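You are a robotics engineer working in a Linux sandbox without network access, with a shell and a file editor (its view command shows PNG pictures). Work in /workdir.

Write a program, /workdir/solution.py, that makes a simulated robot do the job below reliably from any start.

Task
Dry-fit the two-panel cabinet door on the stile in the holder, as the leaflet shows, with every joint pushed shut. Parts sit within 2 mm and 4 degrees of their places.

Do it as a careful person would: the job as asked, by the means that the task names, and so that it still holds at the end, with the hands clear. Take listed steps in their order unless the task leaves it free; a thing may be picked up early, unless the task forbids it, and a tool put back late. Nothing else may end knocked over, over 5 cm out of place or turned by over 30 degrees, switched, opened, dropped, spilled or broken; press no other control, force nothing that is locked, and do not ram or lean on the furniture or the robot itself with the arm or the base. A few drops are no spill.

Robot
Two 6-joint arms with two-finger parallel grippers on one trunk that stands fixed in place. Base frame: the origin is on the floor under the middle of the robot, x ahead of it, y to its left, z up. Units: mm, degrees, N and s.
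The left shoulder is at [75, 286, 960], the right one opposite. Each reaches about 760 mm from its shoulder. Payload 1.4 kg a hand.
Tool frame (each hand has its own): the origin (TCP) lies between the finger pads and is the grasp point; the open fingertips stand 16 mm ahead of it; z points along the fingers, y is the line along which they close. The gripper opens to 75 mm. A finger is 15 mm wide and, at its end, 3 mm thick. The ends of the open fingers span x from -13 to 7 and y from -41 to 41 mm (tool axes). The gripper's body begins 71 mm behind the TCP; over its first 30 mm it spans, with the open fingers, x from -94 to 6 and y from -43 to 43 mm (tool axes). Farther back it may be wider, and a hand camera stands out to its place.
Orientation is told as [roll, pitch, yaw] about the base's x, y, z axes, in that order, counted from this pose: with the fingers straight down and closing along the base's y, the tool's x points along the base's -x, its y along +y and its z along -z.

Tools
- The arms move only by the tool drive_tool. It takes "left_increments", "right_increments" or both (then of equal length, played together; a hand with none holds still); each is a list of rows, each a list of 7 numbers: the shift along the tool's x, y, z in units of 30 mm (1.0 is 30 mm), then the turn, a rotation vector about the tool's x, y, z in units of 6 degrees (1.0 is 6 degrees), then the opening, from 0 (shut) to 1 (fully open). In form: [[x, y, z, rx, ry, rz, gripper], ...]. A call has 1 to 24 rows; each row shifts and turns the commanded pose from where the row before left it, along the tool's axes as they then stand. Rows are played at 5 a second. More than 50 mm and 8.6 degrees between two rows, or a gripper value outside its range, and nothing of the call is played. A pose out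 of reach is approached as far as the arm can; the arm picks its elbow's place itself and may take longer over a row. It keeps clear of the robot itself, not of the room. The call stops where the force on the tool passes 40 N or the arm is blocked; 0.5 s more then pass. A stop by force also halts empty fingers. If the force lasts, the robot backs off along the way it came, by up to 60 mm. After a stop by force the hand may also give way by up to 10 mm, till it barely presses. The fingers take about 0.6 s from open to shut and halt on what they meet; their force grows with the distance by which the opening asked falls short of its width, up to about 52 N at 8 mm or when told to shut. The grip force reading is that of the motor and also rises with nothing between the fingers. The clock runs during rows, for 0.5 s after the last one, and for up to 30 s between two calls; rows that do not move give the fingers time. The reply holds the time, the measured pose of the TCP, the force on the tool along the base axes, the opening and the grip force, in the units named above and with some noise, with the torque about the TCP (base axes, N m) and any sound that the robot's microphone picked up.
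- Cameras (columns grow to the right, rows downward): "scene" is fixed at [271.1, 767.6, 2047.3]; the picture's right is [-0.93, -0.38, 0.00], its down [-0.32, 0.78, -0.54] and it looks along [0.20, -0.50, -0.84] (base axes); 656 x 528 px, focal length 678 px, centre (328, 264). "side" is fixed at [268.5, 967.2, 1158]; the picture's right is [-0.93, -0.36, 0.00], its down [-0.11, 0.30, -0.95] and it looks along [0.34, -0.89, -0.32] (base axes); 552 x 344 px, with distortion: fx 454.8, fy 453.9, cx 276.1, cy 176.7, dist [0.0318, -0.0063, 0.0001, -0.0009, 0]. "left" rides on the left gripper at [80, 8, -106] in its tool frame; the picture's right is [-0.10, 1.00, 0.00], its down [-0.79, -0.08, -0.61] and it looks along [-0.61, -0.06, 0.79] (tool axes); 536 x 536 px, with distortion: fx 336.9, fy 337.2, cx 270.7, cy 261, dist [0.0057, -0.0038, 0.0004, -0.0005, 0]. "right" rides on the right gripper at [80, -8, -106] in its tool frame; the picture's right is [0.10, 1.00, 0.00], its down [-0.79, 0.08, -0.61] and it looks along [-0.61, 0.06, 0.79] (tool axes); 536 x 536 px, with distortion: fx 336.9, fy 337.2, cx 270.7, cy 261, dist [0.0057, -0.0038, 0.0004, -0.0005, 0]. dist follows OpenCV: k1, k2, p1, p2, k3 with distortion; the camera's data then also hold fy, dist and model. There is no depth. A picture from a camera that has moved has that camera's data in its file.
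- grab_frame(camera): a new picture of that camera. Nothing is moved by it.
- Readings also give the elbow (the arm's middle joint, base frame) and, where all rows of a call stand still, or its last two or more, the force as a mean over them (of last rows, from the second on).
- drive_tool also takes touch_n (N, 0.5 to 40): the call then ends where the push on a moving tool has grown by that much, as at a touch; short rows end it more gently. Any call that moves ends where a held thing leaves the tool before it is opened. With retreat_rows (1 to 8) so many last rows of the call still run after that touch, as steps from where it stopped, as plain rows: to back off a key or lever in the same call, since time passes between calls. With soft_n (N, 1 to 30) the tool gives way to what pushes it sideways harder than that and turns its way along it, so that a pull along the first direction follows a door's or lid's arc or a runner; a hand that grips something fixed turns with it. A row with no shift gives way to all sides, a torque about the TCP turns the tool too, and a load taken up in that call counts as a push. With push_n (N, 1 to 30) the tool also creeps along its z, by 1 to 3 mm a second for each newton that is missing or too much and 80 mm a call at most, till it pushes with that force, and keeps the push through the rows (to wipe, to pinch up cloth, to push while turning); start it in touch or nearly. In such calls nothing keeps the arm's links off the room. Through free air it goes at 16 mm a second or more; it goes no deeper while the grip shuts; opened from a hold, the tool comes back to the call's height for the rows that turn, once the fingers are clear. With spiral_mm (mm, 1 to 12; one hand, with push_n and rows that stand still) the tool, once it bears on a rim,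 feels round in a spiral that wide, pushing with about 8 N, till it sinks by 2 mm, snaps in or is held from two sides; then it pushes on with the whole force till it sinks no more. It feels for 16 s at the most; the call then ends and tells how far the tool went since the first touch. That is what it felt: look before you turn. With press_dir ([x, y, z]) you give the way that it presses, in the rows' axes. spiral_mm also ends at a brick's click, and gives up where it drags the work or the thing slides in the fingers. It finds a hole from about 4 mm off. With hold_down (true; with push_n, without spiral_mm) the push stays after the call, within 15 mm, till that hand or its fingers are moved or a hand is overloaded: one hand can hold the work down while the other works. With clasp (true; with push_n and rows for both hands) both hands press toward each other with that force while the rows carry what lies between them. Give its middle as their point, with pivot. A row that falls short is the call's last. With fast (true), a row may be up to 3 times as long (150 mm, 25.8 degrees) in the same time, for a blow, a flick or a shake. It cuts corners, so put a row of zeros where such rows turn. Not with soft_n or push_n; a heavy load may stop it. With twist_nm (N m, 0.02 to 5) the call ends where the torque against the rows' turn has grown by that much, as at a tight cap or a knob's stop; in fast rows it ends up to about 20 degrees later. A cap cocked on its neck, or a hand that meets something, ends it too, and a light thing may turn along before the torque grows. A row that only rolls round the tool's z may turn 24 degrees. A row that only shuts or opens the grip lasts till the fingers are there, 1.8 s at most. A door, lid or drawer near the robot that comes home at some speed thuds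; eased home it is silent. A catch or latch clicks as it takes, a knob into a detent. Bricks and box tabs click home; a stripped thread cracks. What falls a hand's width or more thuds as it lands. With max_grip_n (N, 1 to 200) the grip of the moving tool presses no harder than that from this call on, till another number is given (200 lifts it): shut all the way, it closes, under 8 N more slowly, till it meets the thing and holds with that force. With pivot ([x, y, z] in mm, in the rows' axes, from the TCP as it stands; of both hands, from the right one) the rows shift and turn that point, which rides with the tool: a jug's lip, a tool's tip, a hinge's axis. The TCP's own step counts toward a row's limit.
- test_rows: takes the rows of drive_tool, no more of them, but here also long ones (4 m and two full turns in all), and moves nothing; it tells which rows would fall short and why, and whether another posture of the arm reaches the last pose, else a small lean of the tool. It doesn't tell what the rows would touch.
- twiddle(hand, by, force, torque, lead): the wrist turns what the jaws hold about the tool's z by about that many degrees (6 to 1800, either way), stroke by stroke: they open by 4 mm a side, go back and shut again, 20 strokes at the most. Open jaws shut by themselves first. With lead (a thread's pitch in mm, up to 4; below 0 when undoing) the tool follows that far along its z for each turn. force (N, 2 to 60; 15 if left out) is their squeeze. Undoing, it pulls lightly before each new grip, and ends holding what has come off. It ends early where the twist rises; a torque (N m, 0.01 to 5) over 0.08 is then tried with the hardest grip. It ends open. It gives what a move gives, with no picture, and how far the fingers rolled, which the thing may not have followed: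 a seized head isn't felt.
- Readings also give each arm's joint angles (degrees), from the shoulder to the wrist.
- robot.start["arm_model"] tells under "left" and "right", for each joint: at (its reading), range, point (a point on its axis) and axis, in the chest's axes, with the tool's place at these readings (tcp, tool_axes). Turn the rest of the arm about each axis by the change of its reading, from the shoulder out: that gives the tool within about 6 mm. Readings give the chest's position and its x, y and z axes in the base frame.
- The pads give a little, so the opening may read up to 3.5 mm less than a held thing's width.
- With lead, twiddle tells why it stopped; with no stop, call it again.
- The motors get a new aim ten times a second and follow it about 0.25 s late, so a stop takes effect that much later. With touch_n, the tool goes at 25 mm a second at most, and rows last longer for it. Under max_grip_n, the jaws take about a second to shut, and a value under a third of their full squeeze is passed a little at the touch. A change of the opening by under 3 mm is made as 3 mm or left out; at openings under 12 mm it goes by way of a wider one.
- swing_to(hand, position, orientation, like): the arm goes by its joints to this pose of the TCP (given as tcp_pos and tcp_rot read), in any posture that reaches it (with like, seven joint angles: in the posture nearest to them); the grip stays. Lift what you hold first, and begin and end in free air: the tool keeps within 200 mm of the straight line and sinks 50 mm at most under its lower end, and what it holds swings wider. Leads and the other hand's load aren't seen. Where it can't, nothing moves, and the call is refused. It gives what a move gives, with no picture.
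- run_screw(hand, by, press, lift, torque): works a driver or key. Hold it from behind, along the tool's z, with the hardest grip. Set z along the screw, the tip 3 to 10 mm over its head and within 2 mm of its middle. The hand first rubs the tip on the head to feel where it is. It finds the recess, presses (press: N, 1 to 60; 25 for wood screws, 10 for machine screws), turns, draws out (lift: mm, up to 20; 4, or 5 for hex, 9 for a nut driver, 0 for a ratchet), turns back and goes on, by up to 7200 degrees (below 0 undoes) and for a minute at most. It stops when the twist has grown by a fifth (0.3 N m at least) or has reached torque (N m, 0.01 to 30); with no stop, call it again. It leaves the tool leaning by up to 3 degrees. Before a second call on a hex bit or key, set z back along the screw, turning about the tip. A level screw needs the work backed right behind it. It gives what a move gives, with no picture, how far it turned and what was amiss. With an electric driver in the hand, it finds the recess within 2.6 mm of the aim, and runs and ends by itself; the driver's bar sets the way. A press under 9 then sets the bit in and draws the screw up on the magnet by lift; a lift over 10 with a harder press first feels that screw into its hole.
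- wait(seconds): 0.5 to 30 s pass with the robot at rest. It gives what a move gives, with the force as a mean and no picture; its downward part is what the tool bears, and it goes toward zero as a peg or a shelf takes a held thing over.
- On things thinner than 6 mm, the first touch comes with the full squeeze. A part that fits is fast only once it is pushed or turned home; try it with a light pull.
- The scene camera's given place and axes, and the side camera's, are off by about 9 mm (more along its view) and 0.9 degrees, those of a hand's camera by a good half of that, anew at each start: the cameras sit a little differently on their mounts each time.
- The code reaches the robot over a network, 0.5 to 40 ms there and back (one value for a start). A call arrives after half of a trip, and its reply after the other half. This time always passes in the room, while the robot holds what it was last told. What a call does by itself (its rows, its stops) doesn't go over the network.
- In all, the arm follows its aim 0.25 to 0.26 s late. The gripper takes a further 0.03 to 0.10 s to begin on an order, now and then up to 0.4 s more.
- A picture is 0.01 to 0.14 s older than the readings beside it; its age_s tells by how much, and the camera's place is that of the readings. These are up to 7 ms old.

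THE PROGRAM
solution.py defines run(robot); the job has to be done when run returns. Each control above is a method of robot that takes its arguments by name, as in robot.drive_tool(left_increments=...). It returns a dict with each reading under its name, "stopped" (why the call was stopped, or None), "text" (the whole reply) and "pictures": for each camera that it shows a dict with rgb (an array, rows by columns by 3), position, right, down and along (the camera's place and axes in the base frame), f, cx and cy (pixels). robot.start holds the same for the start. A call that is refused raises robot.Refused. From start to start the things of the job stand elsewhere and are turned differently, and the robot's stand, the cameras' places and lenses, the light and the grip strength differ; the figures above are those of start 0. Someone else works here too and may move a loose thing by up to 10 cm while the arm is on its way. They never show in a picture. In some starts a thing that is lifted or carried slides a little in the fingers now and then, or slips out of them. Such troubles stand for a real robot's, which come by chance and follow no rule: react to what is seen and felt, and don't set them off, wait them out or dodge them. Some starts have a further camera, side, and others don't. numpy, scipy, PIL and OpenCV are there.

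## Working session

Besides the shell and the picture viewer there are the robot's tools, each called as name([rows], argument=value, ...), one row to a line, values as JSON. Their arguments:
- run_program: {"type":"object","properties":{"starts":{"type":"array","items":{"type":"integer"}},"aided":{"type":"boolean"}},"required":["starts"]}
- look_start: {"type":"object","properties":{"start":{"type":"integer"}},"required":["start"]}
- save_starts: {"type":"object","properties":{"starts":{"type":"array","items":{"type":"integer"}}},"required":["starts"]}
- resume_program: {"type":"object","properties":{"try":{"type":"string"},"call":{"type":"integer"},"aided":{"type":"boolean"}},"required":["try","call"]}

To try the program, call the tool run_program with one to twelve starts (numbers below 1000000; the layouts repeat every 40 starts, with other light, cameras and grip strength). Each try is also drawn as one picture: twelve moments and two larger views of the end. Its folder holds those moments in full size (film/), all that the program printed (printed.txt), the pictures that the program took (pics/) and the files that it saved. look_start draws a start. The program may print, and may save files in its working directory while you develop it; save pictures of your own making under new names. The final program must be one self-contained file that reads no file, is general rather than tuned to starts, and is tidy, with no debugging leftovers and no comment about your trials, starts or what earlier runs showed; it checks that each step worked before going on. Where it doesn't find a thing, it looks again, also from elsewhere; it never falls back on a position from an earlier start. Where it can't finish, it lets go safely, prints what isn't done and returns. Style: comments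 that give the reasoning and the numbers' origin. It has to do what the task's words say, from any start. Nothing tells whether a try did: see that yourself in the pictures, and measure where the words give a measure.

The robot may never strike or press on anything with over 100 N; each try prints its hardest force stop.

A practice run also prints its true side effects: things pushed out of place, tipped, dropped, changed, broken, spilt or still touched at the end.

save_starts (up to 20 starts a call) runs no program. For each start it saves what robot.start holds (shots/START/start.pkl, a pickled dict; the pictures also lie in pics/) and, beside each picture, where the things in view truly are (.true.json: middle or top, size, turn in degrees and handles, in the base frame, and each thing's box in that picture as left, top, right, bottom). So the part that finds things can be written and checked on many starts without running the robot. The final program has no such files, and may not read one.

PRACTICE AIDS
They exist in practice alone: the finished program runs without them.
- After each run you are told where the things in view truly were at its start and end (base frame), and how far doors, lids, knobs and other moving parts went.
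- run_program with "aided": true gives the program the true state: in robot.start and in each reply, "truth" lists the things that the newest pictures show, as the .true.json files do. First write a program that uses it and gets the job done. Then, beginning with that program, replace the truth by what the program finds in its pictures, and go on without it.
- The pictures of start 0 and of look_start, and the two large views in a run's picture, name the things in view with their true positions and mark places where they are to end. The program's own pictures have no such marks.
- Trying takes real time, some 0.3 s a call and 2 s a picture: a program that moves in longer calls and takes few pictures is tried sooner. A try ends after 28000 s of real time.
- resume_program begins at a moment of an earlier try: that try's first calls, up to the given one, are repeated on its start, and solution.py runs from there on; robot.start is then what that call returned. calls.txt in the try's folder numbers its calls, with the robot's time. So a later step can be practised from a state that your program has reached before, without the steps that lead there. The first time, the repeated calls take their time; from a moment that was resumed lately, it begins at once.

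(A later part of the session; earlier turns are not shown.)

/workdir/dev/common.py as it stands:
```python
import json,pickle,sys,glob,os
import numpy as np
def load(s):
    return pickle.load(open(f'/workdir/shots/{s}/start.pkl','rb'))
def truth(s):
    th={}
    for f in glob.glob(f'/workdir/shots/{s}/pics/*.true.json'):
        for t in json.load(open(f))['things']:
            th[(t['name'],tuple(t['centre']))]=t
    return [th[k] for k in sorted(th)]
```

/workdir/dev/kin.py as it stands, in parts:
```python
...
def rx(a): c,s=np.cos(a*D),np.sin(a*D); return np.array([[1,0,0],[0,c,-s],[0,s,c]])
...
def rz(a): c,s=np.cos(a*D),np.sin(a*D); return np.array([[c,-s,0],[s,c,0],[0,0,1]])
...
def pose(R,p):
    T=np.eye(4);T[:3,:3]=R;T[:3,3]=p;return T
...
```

```bash
cd /workdir/runs/004_start10; ls . pics | head -70 | tr '\n' ' '; grep -v "^  pic" printed.txt | head -48 | cut -c1-200| grep -v "^right_\|^left_\|^chest"; head -5 calls.txt; python3 - <<'E'
import pickle,cv2,numpy as np
L=pickle.load(open('log.pkl','rb'))
print(L[0].keys()); print(L[0]['text'][:300]); print(L[0].get('truth'))
ims=[]
for i,g in enumerate(L):
    p=list(g['pictures'].values())[0]
    im=p['rgb'][:,:,::-1].copy(); cv2.putText(im,str(i),(5,25),0,1,(0,0,255),2); ims.append(im)
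ims=[ims[i] for i in (0,1,2,3,4,5,6,7,8,11,12,13)]
cv2.imwrite('/workdir/dev/m.png',np.vstack([np.hstack(ims[i:i+4]) for i in (0,4,8)]))
E
```

```text
.: calls.txt film film.png log.pkl pics printed.txt solution.py  pics: 000_left.json 000_left.png 000_right.json 000_right.png 000_scene.json 000_scene.png 000_side.json 000_side.png 002_left.json 002_left.png 004_left.json 004_left.png 006_left.json 006_left.png 008_left.json 008_left.png 011_left.json 011_left.png 013_left.json 013_left.png 015_left.json 015_left.png 017_left.json 017_left.png 019_left.json 019_left.png 022_left.json 022_left.png 024_left.json 024_left.png 026_right.json 026_right.png 028_right.json 028_right.png 031_right.json 031_right.png 033_right.json 033_right.png 035_right.json 035_right.png 037_right.json 037_right.png /workdir/runs/004_start10 ['.link', 'solution.py', 'printed.txt', 'pics'] True 2
left [500, 250, 900] err [1.8 1.  0.3] [-0.3 -0.4  0.1] F [5.1, 1.0, 0.4] 1.1 None 0.6
clock: 1.1
left [520, 150, 900] err [-1.7 -3.   1.3] [ 0.   0.2 -0.4] F [-11.3, 2.7, -3.0] 2.0 None 0.4
left [520, 30, 920] err [-3.4 -4.7  1.3] [-0.2 -0.1 -0.5] F [-4.7, 2.5, -0.4] 2.9 None 0.4
left [540, 230, 850] err [ 2.2  3.3 -0.2] [ 0.1 -0.2  0.4] F [6.2, -0.2, -0.7] 4.0 None 0.5
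left [560, 300, 860] err [0.4 0.3 1.7] [ 0.2 -0.2  0.1] F [-5.9, 0.0, -0.4] 5.1 None 0.6
left [350, 130, 880] err [ 0.4 -1.1 -0.8] [-0.   0.4  0.1] F [5.8, -1.9, 0.3] 6.4 None 0.6
left [400, 420, 830] err [1.7 2.8 1.3] [ 0.5 -0.3  0.2] F [6.3, 2.6, -1.4] 7.6 None 0.6
left [400, 350, 830] err [ 0.3  1.2 -0.6] [-0.   0.3  0.1] F [6.7, 0.9, -1.7] 8.7 None 0.5
left [480, 500, 830] err [0.2 1.4 1.9] [ 0.3 -0.2 -0. ] F [1.3, 1.4, -0.2] 10.1 None 0.7
left [650, 250, 1000] err [ 0.5 -3.4 -0.6] [ 0.2 -0.3 -0.2] F [3.5, -2.0, -1.4] 11.4 None 0.6
left [350, 300, 1000] err [-1.1 -1.3 -1.7] [ 0.   0.5 -0.1] F [-1.1, 0.1, -1.3] 12.8 None 0.6
right [430, -215, 850] err [1.9 3.8 1.1] [ 0.5 -0.7  0.3] F [-4.3, -0.7, 0.6] 14.0 None 0.5
right [450, -215, 830] err [ 1.3  0.3 -1.2] [ 0.2  0.2 -0.1] F [3.8, 0.4, 0.3] 15.1 None 0.5
right [620, -215, 930] err [-0.6  1.1  2. ] [-0.1 -0.2  0. ] F [-6.6, -0.5, -1.5] 16.6 None 0.7
right [600, -330, 900] err [ 0.1 -4.7  2. ] [-0.1 -0.1 -0.7] F [-5.7, 0.5, -0.1] 17.6 None 0.5
right [520, -50, 880] err [-1.7  5.2  1.1] [ 0.3 -0.1  0.5] F [6.7, 4.8, 1.8] 18.8 None 0.6
right [420, -20, 880] err [-1.8  0.5 -4. ] [-0.5  0.3  0.1] F [-6.0, -5.5, -2.1] 19.7 None 0.4
[418.1, -19.3, 876.2] [-0.3, -9.5, 20.3] 20.7 []
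[418.1, -19.3, 876.3] [-0.3, -9.5, 20.3] 21.6 []
[418.1, -19.3, 876.3] [-0.3, -9.5, 20.3] 22.5 []
clock: 22.5
1 1.1 s swing_to
2 1.1 s grab_frame
3 2.0 s swing_to
4 2.0 s grab_frame
5 2.9 s swing_to
dict_keys(['stopped', 'text', 'taken', 'truth', 'pictures'])
taken
[{'name': 'door stile', 'centre': [462.0, 114.0, 750.0], 'size': [360.0, 20.0, 45.0], 'yaw': -91.0, 'tilt': 90, 'foot_top_z': [740.0, 760.0]}, {'name': 'narrow rail', 'centre': [471.0, 339.0, 750.0], 'size': [45.0, 20.0, 130.0], 'yaw': -84.0, 'tilt': 90, 'foot_top_z': [740.0, 760.0]}, {'name': 'wide rail', 'centre': [487.0, 417.0, 750.0], 'size': [56.0, 20.0, 130.0], 'yaw': -94.0, 'tilt': 90, 'foot_top_z': [740.0, 760.0]}, {'name': 'narrow rail', 'centre': [552.0, 557.0, 750.0], 'size': [45.0, 20.0, 130.0], 'yaw': -112.0, 'tilt': 90, 'foot_top_z': [740.0, 760.0]}, {'name': 'beech tenon', 'centre': [418.0, -165.0, 765.0], 'size': [20.0, 8.0, 39.0], 'yaw': -112.0, 'tilt': 0, 'foot_top_z': [746.0, 785.0]}, {'name': 'beech tenon', 'centre': [393.0, -226.0, 765.0], 'size': [20.0, 8.0, 39.0], 'yaw': -112.0, 'tilt': 0, 'foot_top_z': [746.0, 785.0]}, {'name': 'beech tenon', 'centre': [465.0, -184.0, 765.0], 'size': [20.0, 8.0, 39.0], 'yaw': -112.0, 'tilt': 0, 'foot_top_z': [746.0, 785.0]}, {'name': 'beech tenon', 'centre': [440.0, -245.0, 765.0], 'size': [20.0, 8.0, 39.0], 'yaw': -112.0, 'tilt': 0, 'foot_top_z': [746.0, 785.0]}, {'name': 'beech tenon', 'centre': [511.0, -203.0, 765.0], 'size': [20.0, 8.0, 39.0], 'yaw': -112.0, 'tilt': 0, 'foot_top_z': [746.0, 785.0]}, {'name': 'beech tenon', 'centre': [486.0, -264.0, 765.0], 'size': [20.0, 8.0, 39.0], 'yaw': -112.0, 'tilt': 0, 'foot_top_z': [746.0, 785.0]}, {'name': 'door panel', 'centre': [675.0, -217.0, 818.0], 'size': [121.0, 6.0, 144.0], 'yaw': -88.0, 'tilt': 2, 'foot_top_z':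 [746.0, 891.0]}, {'name': 'door panel', 'centre': [731.0, -216.0, 818.0], 'size': [121.0, 6.0, 144.0], 'yaw': -88.0, 'tilt': 2, 'foot_top_z': [746.0, 891.0]}, {'name': 'door stile', 'centre': [343.0, 134.0, 762.0], 'size': [360.0, 20.0, 45.0], 'yaw': -91.0, 'tilt': 0, 'foot_top_z': [740.0, 785.0]}, {'name': 'tenon block', 'centre': [452.0, -215.0, 749.0], 'size': [116.0, 140.0, 18.0], 'yaw': -112.0, 'tilt': 0, 'foot_top_z': [740.0, 758.0]}, {'name': 'leaflet', 'centre': [904.0, 380.0, 873.0], 'size': [420.0, 193.0, 265.0], 'yaw': -92.0, 'tilt': 0, 'foot_top_z': [740.0, 1005.0]}]
```

View /workdir/dev/m.png

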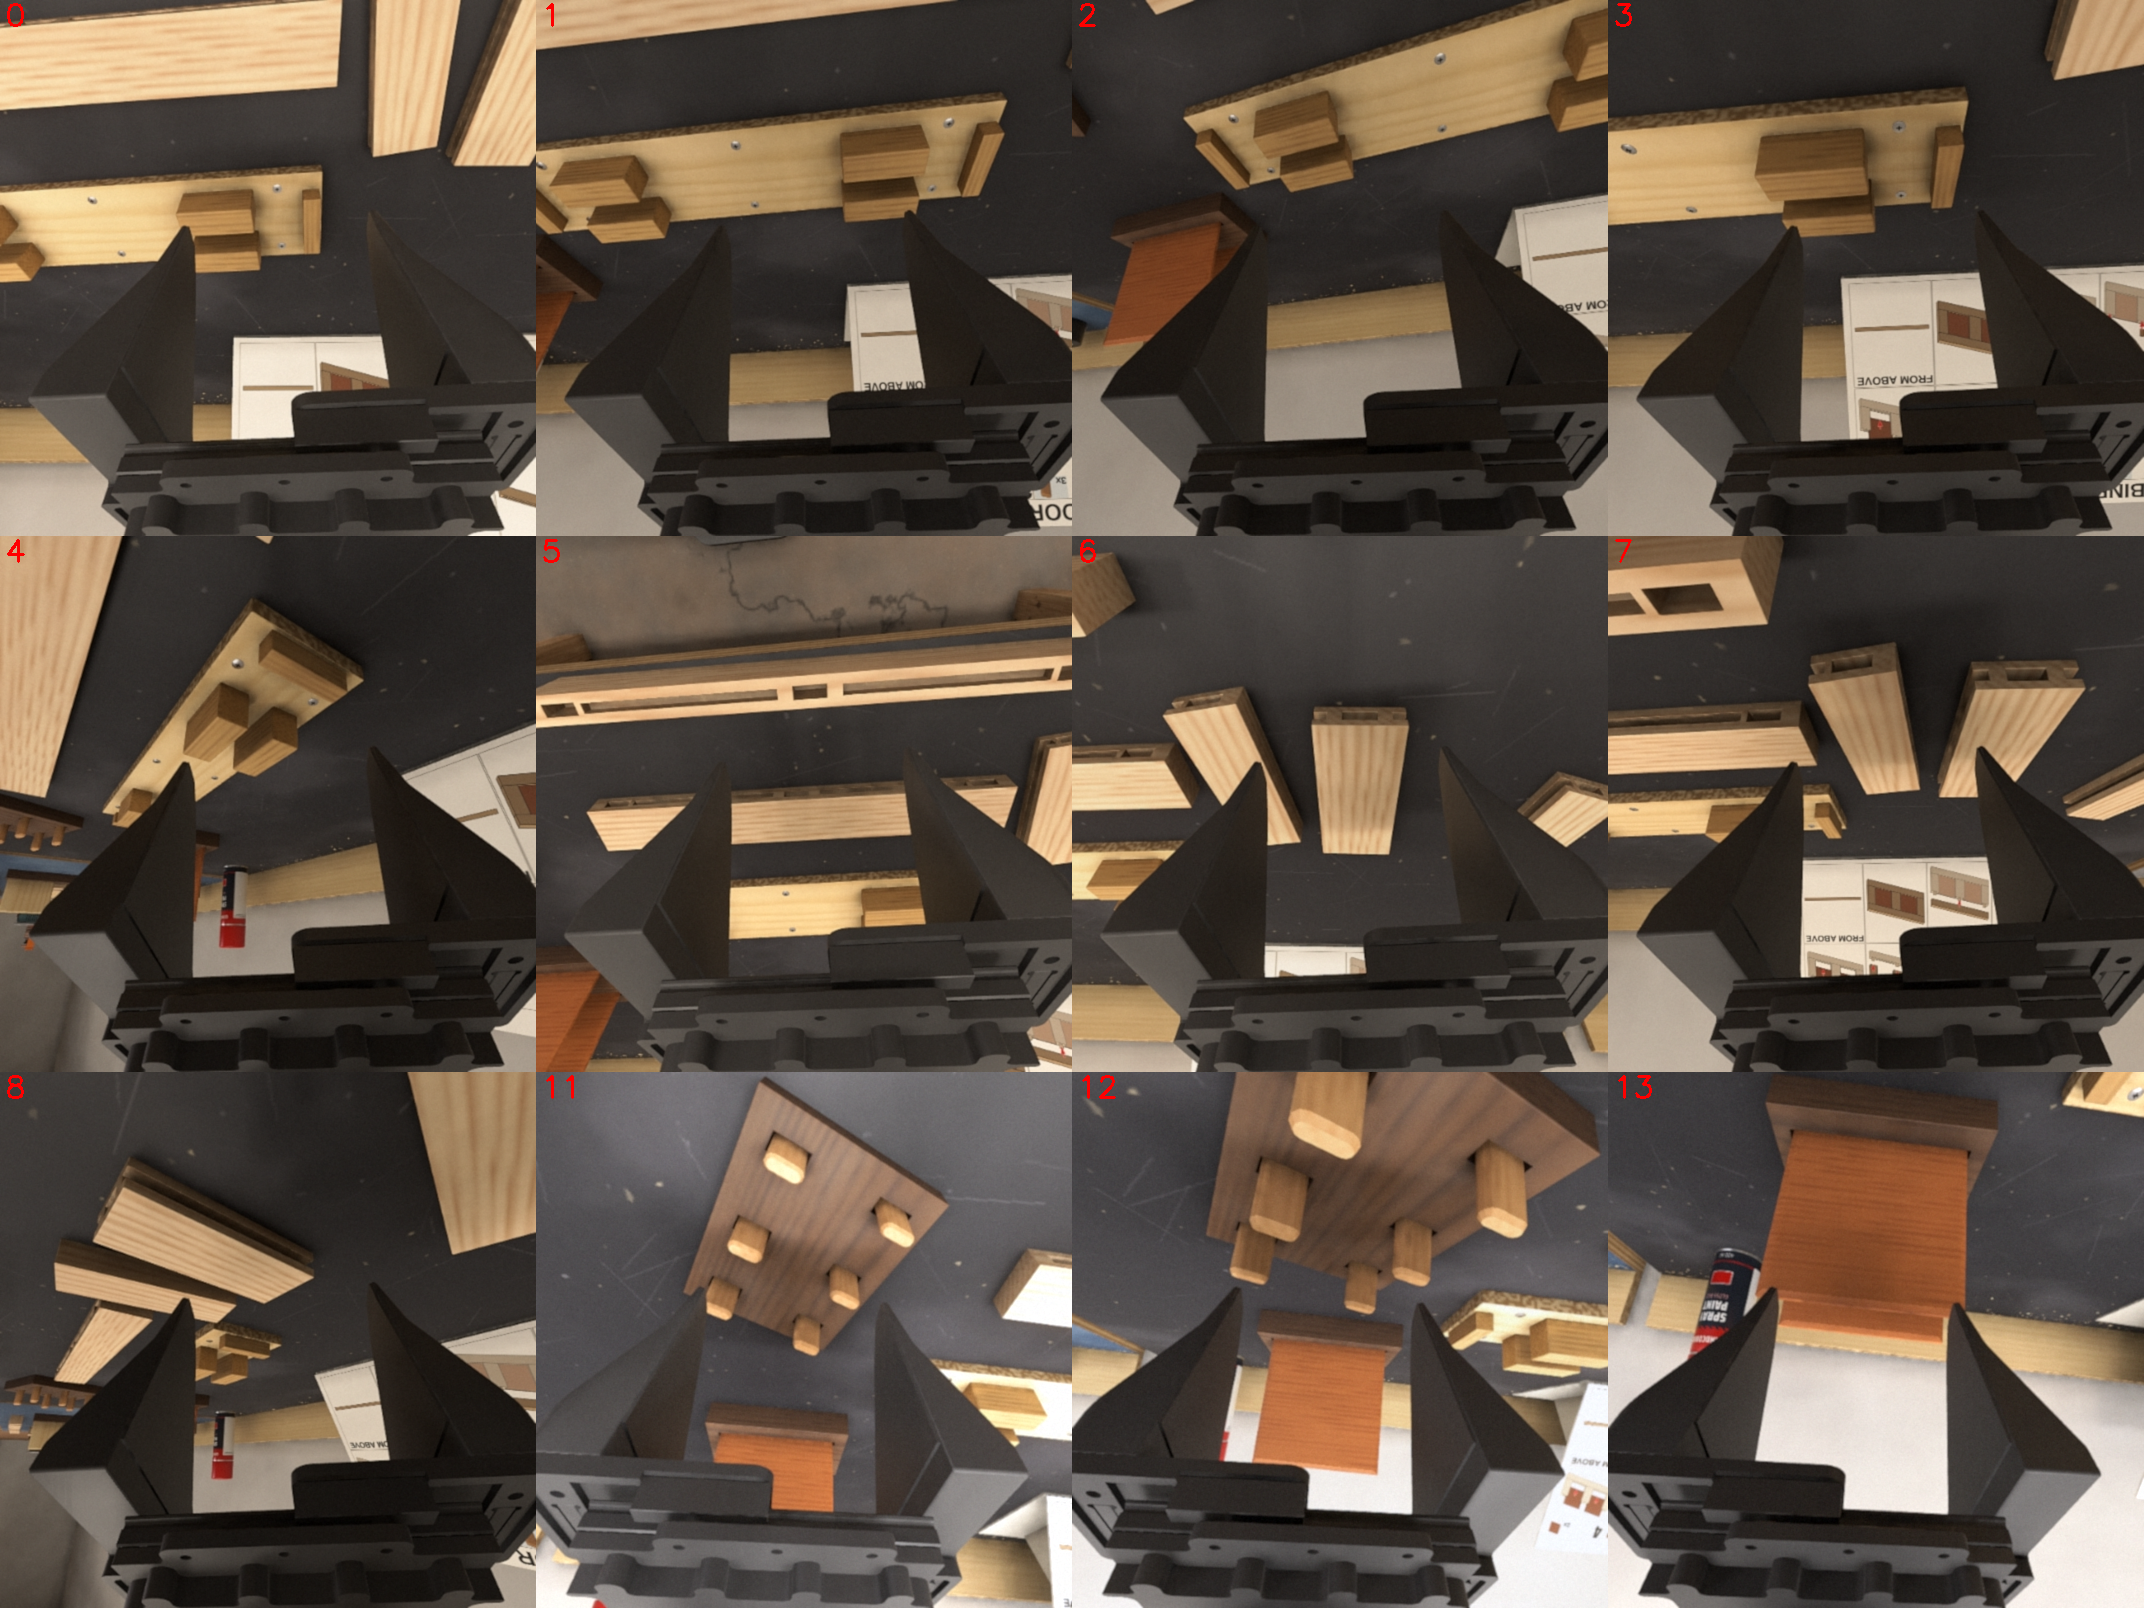

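```bash
cd /workdir; cat > dev/vis0.py <<'E'
import numpy as np, cv2
from kin import *
class Cam:
    def __init__(s,pic):
        s.rgb=pic['rgb']; s.f=pic['f']; s.fy=pic.get('fy',s.f); s.cx=pic['cx']-.5; s.cy=pic['cy']-.5
        s.dist=np.array(pic.get('dist',[0]*5),float)
        R=np.array([pic['right'],pic['down'],pic['along']],float).T
        u,_,v=np.linalg.svd(R); s.T0=pose(u@v,pic['position']); s.T=s.T0.copy()
    def proj(s,Q):
        z=np.maximum(Q[...,2],1e-3); x=Q[...,0]/z; y=Q[...,1]/z
        r=np.minimum(x*x+y*y,2); k1,k2,p1,p2,_=s.dist; k=1+k1*r+k2*r*r
        return np.stack([s.f*(x*k+2*p1*x*y+p2*(r+2*x*x))+s.cx, s.fy*(y*k+p1*(r+2*y*y)+2*p2*x*y)+s.cy],-1)
    def px(s,P): return s.proj((P-s.T[:3,3])@s.T[:3,:3])
    def ray(s,uv):
        uv=np.asarray(uv,float); x=(uv[...,0]-s.cx)/s.f; y=(uv[...,1]-s.cy)/s.fy
        Q=np.stack([x,y,np.ones_like(x)],-1)
        for _ in range(3):
            e=uv-s.proj(Q); Q[...,0]+=e[...,0]/s.f; Q[...,1]+=e[...,1]/s.fy
        return Q@s.T[:3,:3].T
    def on(s,uv,z):
        d=s.ray(uv); return s.T[:3,3]+d*((z-s.T[2,3])/d[...,2])[...,None]
E
python3 - <<'E'
import sys; sys.path.insert(0,'/workdir/dev')
from common import *; from vis0 import *
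L=pickle.load(open('/workdir/runs/004_start10/log.pkl','rb'))
def crop(i,x0,y0,x1,y1,k):
    im=list(L[i]['pictures'].values())[0]['rgb'][y0:y1,x0:x1,::-1]
    im=cv2.resize(im,None,fx=k,fy=k,interpolation=cv2.INTER_CUBIC)
    for x in range((x0//20+1)*20,x1,20): cv2.putText(im,str(x),(int((x-x0+.5)*k)-12,10),0,.35,(0,255,0),1); cv2.line(im,(int((x-x0+.5)*k),12),(int((x-x0+.5)*k),20),(0,255,0))
    for y in range((y0//20+1)*20,y1,20): cv2.putText(im,str(y),(10,int((y-y0+.5)*k)+3),0,.35,(0,255,0),1); cv2.line(im,(0,int((y-y0+.5)*k)),(8,int((y-y0+.5)*k)),(0,255,0))
    return im
a=crop(1,0,80,480,260,3); b=crop(7,0,0,480,200,3); c=crop(5,0,110,480,200,3)
cv2.imwrite('/workdir/dev/m.png',np.vstack([a,b,c]))
E
```

```text
(no output)
```

View /workdir/dev/m.png

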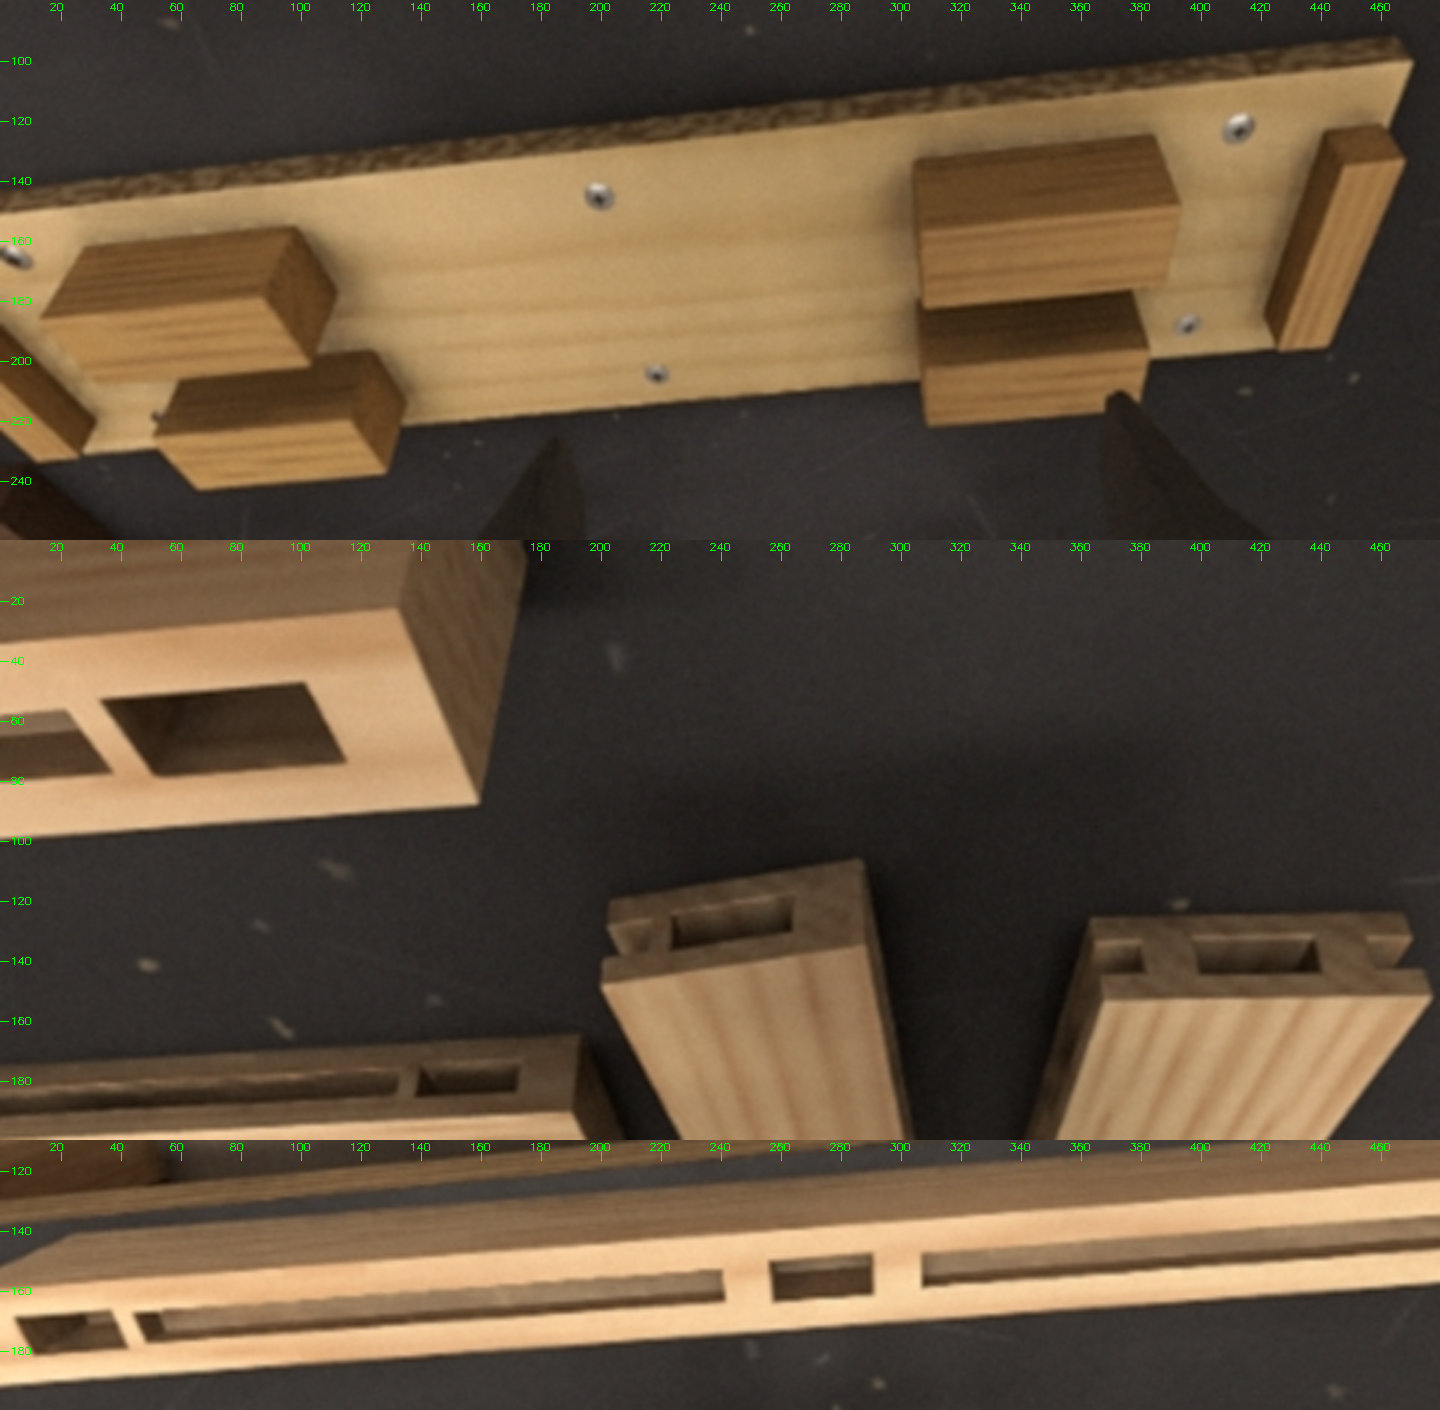

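```bash
cd /workdir; cat >> dev/vis0.py <<'E'

def inv(T):
    return pose(T[:3,:3].T,-T[:3,:3].T@T[:3,3])
def ap(T,P): return P@T[:3,:3].T+T[:3,3]
def exp6(x): return pose(Rot.from_rotvec(x[3:6],degrees=True).as_matrix(),x[:3])
def log6(T): return np.r_[T[:3,3],Rot.from_matrix(T[:3,:3]).as_rotvec(degrees=True)]
E3=np.eye(3)
class Shape:
    def __init__(s): s.boxes=[]; s.e=[]
    def edge(s,a,b,n1,n2): s.e.append(np.array([a,b,n1,n2],float))
    def box(s,lo,hi,foot=False):
        c=np.array([lo,hi],float); s.boxes.append(c)
        for k in range(3):
            i,j=(k+1)%3,(k+2)%3
            for u in (0,1):
                for v in (0,1):
                    a=c[0].copy(); a[i]=c[u,i]; a[j]=c[v,j]; b=a.copy(); b[k]=c[1,k]
                    s.edge(a,b,E3[i]*(2*u-1),E3[j]*(2*v-1))
        return s
    def rect(s,x0,x1,y0,y1,z,n):
        P=[(x0,y0,z),(x1,y0,z),(x1,y1,z),(x0,y1,z)]
        for i in range(4): s.edge(P[i],P[(i+1)%4],n,n)
    def done(s):
        s.e=np.array(s.e); s.boxes=np.array(s.boxes); return s
def hidden(eye,P,bodies):
    h=np.zeros(len(P),bool)
    for sh,T in bodies:
        Ti=inv(T); e=ap(Ti,eye); d=ap(Ti,P)-e; d[np.abs(d)<1e-9]=1e-9
        lo=(sh.boxes[:,0]+.15-e)[None]/d[:,None]; hi=(sh.boxes[:,1]-.15-e)[None]/d[:,None]
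        t0=np.minimum(lo,hi).max(2); t1=np.maximum(lo,hi).min(2)
        h|=((t0<t1)&(t0<1)&(t1>0)).any(1)
    return h
def samples(cam,sh,T,bodies,step=6,mask=None):
    eye=cam.T[:3,3]; e=ap(inv(T),eye); I=[];t=[]
    for i,(a,b,n1,n2) in enumerate(sh.e):
        v=e-(a+b)/2; v/=np.linalg.norm(v)
        if max(v@n1,v@n2)<.08: continue
        d=max(np.linalg.norm(e-(a+b)/2),100); n=max(int(np.linalg.norm(b-a)*cam.f/d/step),1)
        I+=[i]*n; t+=list((np.arange(n)+.5)/n)
    I=np.array(I);t=np.array(t); P=ap(T,sh.e[I,0]+(sh.e[I,1]-sh.e[I,0])*t[:,None])
    uv=cam.px(P); H,W=cam.rgb.shape[:2]
    ok=(uv[:,0]>3)&(uv[:,0]<W-4)&(uv[:,1]>3)&(uv[:,1]<H-4)&((P-eye)@cam.T[:3,2]>20)&~hidden(eye,P,bodies)
    if mask is not None: ok[ok]&=mask[uv[ok,1].astype(int),uv[ok,0].astype(int)]==0
    return I[ok],t[ok]
def grads(cam):
    if not hasattr(cam,'g'):
        im=cv2.GaussianBlur(cam.rgb.astype(np.float32),(0,0),.7)
        r,g,b=cv2.split(im); im=cv2.merge([(r+g+b)/3,r-b,(r+b)/2-g])
        cam.g=[cv2.Sobel(im,-1,1,0,scale=1/8),cv2.Sobel(im,-1,0,1,scale=1/8)]
    return cam.g
def search(cam,uv,n,R):
    s=np.arange(-R-1,R+1.01,.5); M=(uv[:,None]+s[None,:,None]*n[:,None]).astype(np.float32)
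    gx,gy=[cv2.remap(g,M,None,cv2.INTER_LINEAR) for g in grads(cam)]
    a=np.linalg.norm(gx*n[:,0,None,None]+gy*n[:,1,None,None],axis=2); b=np.linalg.norm(-gx*n[:,1,None,None]+gy*n[:,0,None,None],axis=2)
    r=a[:,1:-1]; pk=(r>=a[:,:-2])&(r>a[:,2:])&(b[:,1:-1]<.5*r)&(r>3)
    sc=np.where(pk,np.log(r+1e-6)-(s[1:-1]/R)**2*1.5,-99); j=sc.argmax(1); i=np.arange(len(uv))
    l,m,h=a[i,j],a[i,j+1],a[i,j+2]
    return s[j+1]+.25*(l-h)/np.minimum(l-2*m+h,-1e-6),np.where(sc[i,j]>-99,m,0)
def draw(cam,bodies,k=2,col=(0,255,0),im=None):
    if im is None: im=cv2.resize(cam.rgb[:,:,::-1],None,fx=k,fy=k,interpolation=cv2.INTER_CUBIC)
    for sh,T in bodies:
        try: I,t=samples(cam,sh,T,bodies,3)
        except Exception: continue
        for u in cam.px(ap(T,sh.e[I,0]+(sh.e[I,1]-sh.e[I,0])*t[:,None])):
            cv2.circle(im,(int((u[0]+.5)*k),int((u[1]+.5)*k)),0 if k<2 else 1,col,-1)
    return im
def stile(mw=20.5,mt=8.5,mx=157.5,g0=19.,g1=144.,gt=7.):
    s=Shape().box([-180,-10,-22.5],[180,10,22.5])
    for x in (-mx,0,mx): s.rect(x-mw/2,x+mw/2,-mt/2,mt/2,22.5,E3[2])
    for k in (-1,1): s.rect(k*g0,k*g1,-gt/2,gt/2,22.5,E3[2])
    return s.done()
def rail(w,sides,mw=20.5,mt=8.5,gd=9.,gt=7.,mo=0.):
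    s=Shape(); s.boxes.append([[-w/2,-10,-65],[w/2,10,65]])
    right=[(w/2,-10),(w/2,-gt/2),(w/2-gd,-gt/2),(w/2-gd,gt/2),(w/2,gt/2),(w/2,10)]
    P=right+([(-x,-y) for x,y in right] if sides==2 else [(-w/2,10),(-w/2,-10)])
    N=[]
    for a,b in zip(P,P[1:]+P[:1]):
        n=np.array([b[1]-a[1],a[0]-b[0],0.]); N.append(n/np.linalg.norm(n))
    for i,(a,b) in enumerate(zip(P,P[1:]+P[:1])):
        inner=min(abs(a[0]),abs(b[0]))<w/2-1
        for z in (-1,1): s.edge((*a,65*z),(*b,65*z),E3[2]*z,E3[2]*z if inner else N[i])
        if abs(a[0])>w/2-1:
            if abs(a[1])>9: s.edge((*a,-65),(*a,65),N[i],N[i-1])
            else: s.edge((*a,-65),(*a,65),E3[0]*np.sign(a[0]),E3[0]*np.sign(a[0]))
    for z in (-1,1): s.rect(mo-mw/2,mo+mw/2,-mt/2,mt/2,65*z,E3[2]*z)
    return s.done()
def holder(L=200,W=50,bx0=85,bx1=145,by0=10.5,by1=30.5,bh=30,ex0=180.5,ex1=192.5,ey=30,eh=15):
    s=Shape().box([-L,-W,-12],[L,W,0])
    for k in (-1,1):
        for m in (-1,1): s.box([min(k*bx0,k*bx1),min(m*by0,m*by1),0],[max(k*bx0,k*bx1),max(m*by0,m*by1),bh])
        s.box([min(k*ex0,k*ex1),-ey,0],[max(k*ex0,k*ex1),ey,eh])
    return s.done()
def block(*d): d=np.array(d)/2; return Shape().box(-d,d).done()
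E
python3 - <<'E'
import sys; sys.path.insert(0,'/workdir/dev')
from common import *; from vis0 import *
np.set_printoptions(precision=1,suppress=True)
L=pickle.load(open('/workdir/runs/004_start10/log.pkl','rb'))
C=[Cam(list(g['pictures'].values())[0]) for g in L]
c=C[1]
print('plate',c.on([[470,100],[424,195],[0,150],[28,230]],752))
print('block base',c.on([[304,133],[384,125],[28,162],[98,156],[112,178],[441,123],[461,122],[422,184]],752))
for z in (772,777,782,787): print(z,c.on([[306,155],[393,148],[387,175],[307,182],[307,201],[382,195],[309,221]],z)[:,:2].ravel())
for z in (762,767,772): print(z,c.on([[447,135],[467,133],[442,195],[426,196]],z)[:,:2].ravel())
B=[(holder(),pose(rz(-90),[597,90,752])),(stile(),pose(rz(-91)@rx(90),[462,114,750])),(stile(),pose(rz(-91),[343,134,762.5])),
 (rail(45,1),pose(rz(-84)@rx(90),[471,339,750])),(rail(56,2),pose(rz(-94)@rx(90),[487,417,750])),(rail(45,1),pose(rz(-112)@rx(90),[552,557,750]))]
cv2.imwrite('/workdir/dev/m.png',np.vstack([np.hstack([draw(C[i],B,1)[:350] for i in r]) for r in ((0,1,2),(4,5,7))]))
E
```

```text
plate [[ 564.2  290.1  752. ]
 [ 660.9  284.8  752. ]
 [ 563.   -65.4  752. ]
 [ 658.8 -113.5  752. ]]
block base [[576.9 171.5 752. ]
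 [577.4 232.2 752. ]
 [576.7 -52.5 752. ]
 [578.    5.9 752. ]
 [601.9   5.3 752. ]
 [581.1 275.3 752. ]
 [582.1 290.4 752. ]
 [645.5 278.8 752. ]]
772 [581.2 171.2 583.  235.5 609.9 236.2 609.  171.7 631.8 171.5 633.1 236.3
 659.8 173.2]
777 [576.9 170.8 578.6 233.5 604.9 234.2 604.  171.3 626.3 171.1 627.5 234.3
 653.5 172.7]
782 [572.6 170.4 574.3 231.5 599.8 232.2 599.1 170.9 620.7 170.7 621.9 232.3
 647.3 172.3]
787 [568.3 170.1 570.  229.5 594.8 230.2 594.1 170.5 615.2 170.3 616.3 230.3
 641.  171.8]
762 [584.6 277.9 584.6 292.4 651.7 295.6 651.1 281.2]
767 [580.4 275.  580.5 289.2 646.  292.3 645.3 278.2]
772 [576.2 272.1 576.3 285.9 640.2 289.  639.6 275.2]
```

View /workdir/dev/m.png

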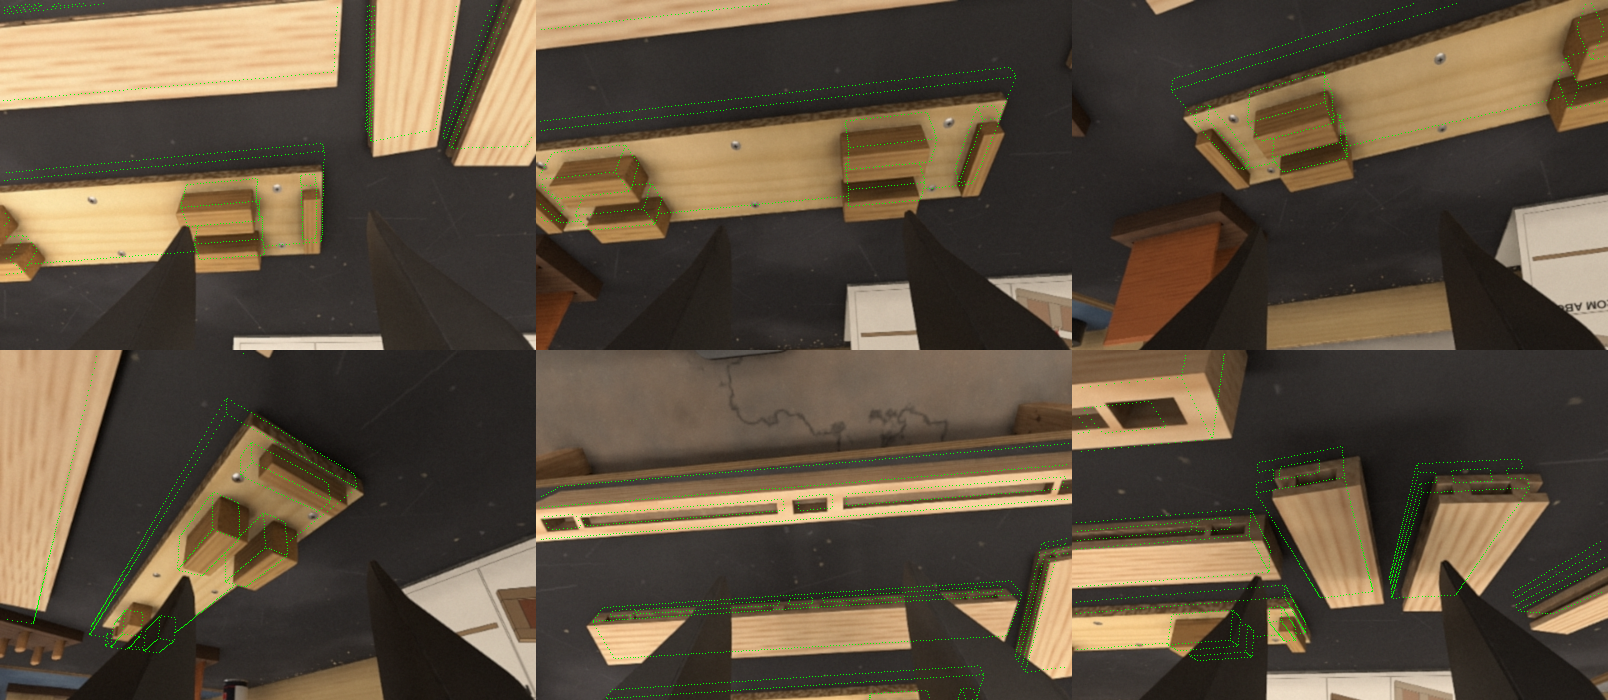

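```bash
cd /workdir; cat > dev/ba.py <<'E'
from vis0 import *
def gmask(h):
    m=np.zeros((536,536),np.uint8)
    P=[[(0,370),(178,215),(205,215),(205,430),(280,430),(280,385),(378,385),(358,200),(385,200),(536,320),(536,536),(0,536)],
       [(0,335),(160,205),(180,205),(165,380),(250,385),(250,425),(325,425),(330,220),(360,220),(536,380),(536,536),(0,536)]][h=='right']
    cv2.fillPoly(m,[np.array(P)],1); return m
def bundle(C,masks,mk,x0,sig,Rs,free_cam=(8,3),verbose=True):
    """mk(x)->bodies ; x0,sig prior."""
    x=x0.copy(); n=len(x); K=len(C)
    for R in Rs:
        B=mk(x); obs=[]
        for c,m in zip(C,masks):
            o=[]
            for bi,(sh,T) in enumerate(B):
                try: I,t=samples(c,sh,T,B,4,m)
                except Exception: continue
                if len(I)==0: continue
                a=sh.e[I,0]; d=sh.e[I,1]-a
                uv=c.px(ap(T,a+d*t[:,None])); tg=c.px(ap(T,a+d*(t[:,None]+.01)))-uv; tg/=np.linalg.norm(tg,axis=1)[:,None]+1e-12
                nn=tg[:,::-1]*[1,-1]; s,st=search(c,uv,nn,R); k=st>0
                o.append((bi,I[k],t[k],uv[k]+nn[k]*s[k,None],nn[k],np.minimum(st[k]/12,1)))
            obs.append(o)
        def res(B,c,o):
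            r=[((c.px(ap(B[bi][1],B[bi][0].e[I,0]+(B[bi][0].e[I,1]-B[bi][0].e[I,0])*t[:,None]))-uv)*nn).sum(1) for bi,I,t,uv,nn,w in o]
            return np.concatenate(r) if r else np.zeros(0)
        for it in range(4):
            B=mk(x); Bs=[mk(x+np.eye(n)[i]*.01) if sig[i]>0 else None for i in range(n)]
            H=np.zeros((n+6*K,)*2); g=np.zeros(n+6*K); st=[]
            for k,(c,o) in enumerate(zip(C,obs)):
                r=res(B,c,o); J=np.zeros((len(r),n+6*K))
                if len(r):
                  for i in range(n):
                    if Bs[i] is not None: J[:,i]=(res(Bs[i],c,o)-r)/.01
                  T=c.T
                  for i in range(6):
                    c.T=T@exp6(np.eye(6)[i]*.01); J[:,n+6*k+i]=(res(B,c,o)-r)/.01
                  c.T=T
                  sc=max(R/5,.4); w=np.concatenate([a[5] for a in o])/(1+(r/sc)**2)**(1 if R>4 else 2)/sc**2*.3
                  H+=J.T@(J*w[:,None]); g+=J.T@(w*r); st.append((np.median(abs(r)),len(r)))
                sl=slice(n+6*k,n+6*k+6); W=1/np.repeat(free_cam,3)**2; H[sl,sl]+=np.diag(W); g[sl]+=W*log6(inv(c.T0)@c.T)
            W=1/np.maximum(sig,1e-6)**2; H[:n,:n]+=np.diag(W); g[:n]+=W*(x-x0)
            d=-np.linalg.solve(H,g); x=x+d[:n]
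            for k,c in enumerate(C): c.T=c.T@exp6(d[n+6*k:n+6*k+6])
    if verbose: print(' '.join('%.2f/%d'%s for s in st))
    return x
E
cat > dev/t1.py <<'E'
from common import *; from ba import *
np.set_printoptions(precision=2,suppress=True,linewidth=160)
L=pickle.load(open('/workdir/runs/004_start10/log.pkl','rb'))
idx=[0,1,2,3,4,5,6,7,15,16]
C=[Cam(list(L[i]['pictures'].values())[0]) for i in idx]; M=[gmask(list(L[i]['pictures'])[0]) for i in idx]
def mk(x):
    s=stile(*x[29:35]); r=rail(45,1,x[29],x[30],x[35],x[34],x[36])
    def P(i,z,R): return pose(rz(x[i+2])@R,[x[i],x[i+1],z])
    return [(holder(*x[18:29]),P(0,752,E3)),(s,P(3,750,rx(90))),(s,P(6,762.5,E3)),(r,P(9,750,rx(90))),(rail(56,2,x[29],x[30],x[35],x[34]),P(12,750,rx(90))),(r,P(15,750,rx(90)))]
x0=np.array([610,90,-90,462,114,-91,343,134,-91,471,339,-84,487,417,-94,552,557,-112, 200,48,82,142,10.5,36,28,183,197,32,18, 20.5,8.5,157.5,19,144,7,9,0.])
sig=np.array([5,5,1]+[.4]*15+[0]*19)
x=bundle(C,M,mk,x0,sig,[24,24,16,16,10,10])
x0[:3]=x[:3]
sig=np.array([5,5,1]+[.4]*15+[4]*11+[1]*8)
x=bundle(C,M,mk,x0,sig,[8,6,6,4,4,3,2,2])
print(x[:18],x[18:29],x[29:],sep='\n')
for c in C: print(log6(inv(c.T0)@c.T))
B=mk(x)
cv2.imwrite('/workdir/dev/m.png',np.vstack([np.hstack([draw(C[i],B,1)[:300] for i in r]) for r in ((0,1,2),(4,5,7),(3,8,9))]))
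E
cd dev; time python3 t1.py
```

```text
0.83/980 0.48/708 0.69/510 0.82/542 0.90/647 0.40/1110 0.38/620 0.46/1080 1.65/640 1.25/724
0.34/963 0.26/702 0.28/507 0.24/507 0.25/641 0.19/1085 0.22/609 0.20/1013 0.34/766 0.75/561
[ 597.13   88.69  -90.1   461.77  114.08  -90.75  343.03  133.68  -90.65  470.88  338.72  -83.94  487.13  417.37  -94.21  552.14  557.1  -111.93]
[197.85  44.94  80.84 140.3   10.47  33.67  29.72 181.69 195.95  29.86  15.59]
[ 21.16   8.51 157.52  19.89 142.99   6.88   8.55   0.08]
[ 4.23  6.34  0.94  3.37 -0.96 -1.71]
[ 1.53  6.74  0.23  3.4  -0.78 -0.43]
[ 2.59  3.77  1.01  3.68 -0.91  0.27]
[ 5.14  2.33  1.48  3.05 -0.51 -0.99]
[ 0.34  0.12 -0.67  0.33 -1.38 -3.74]
[ 2.41  9.02  0.72  2.89  0.26 -0.6 ]
[-1.97  6.95  1.92  1.67 -1.81 -2.63]
[-1.94  3.51  2.76  2.62 -1.36 -2.17]
[ 6.09  2.53 -2.01  5.25  0.62 -2.25]
[-0.4  -9.84 13.87  2.21 -2.26 -3.74]
real	0m8.015s
user	0m14.503s
sys	0m0.156s
```

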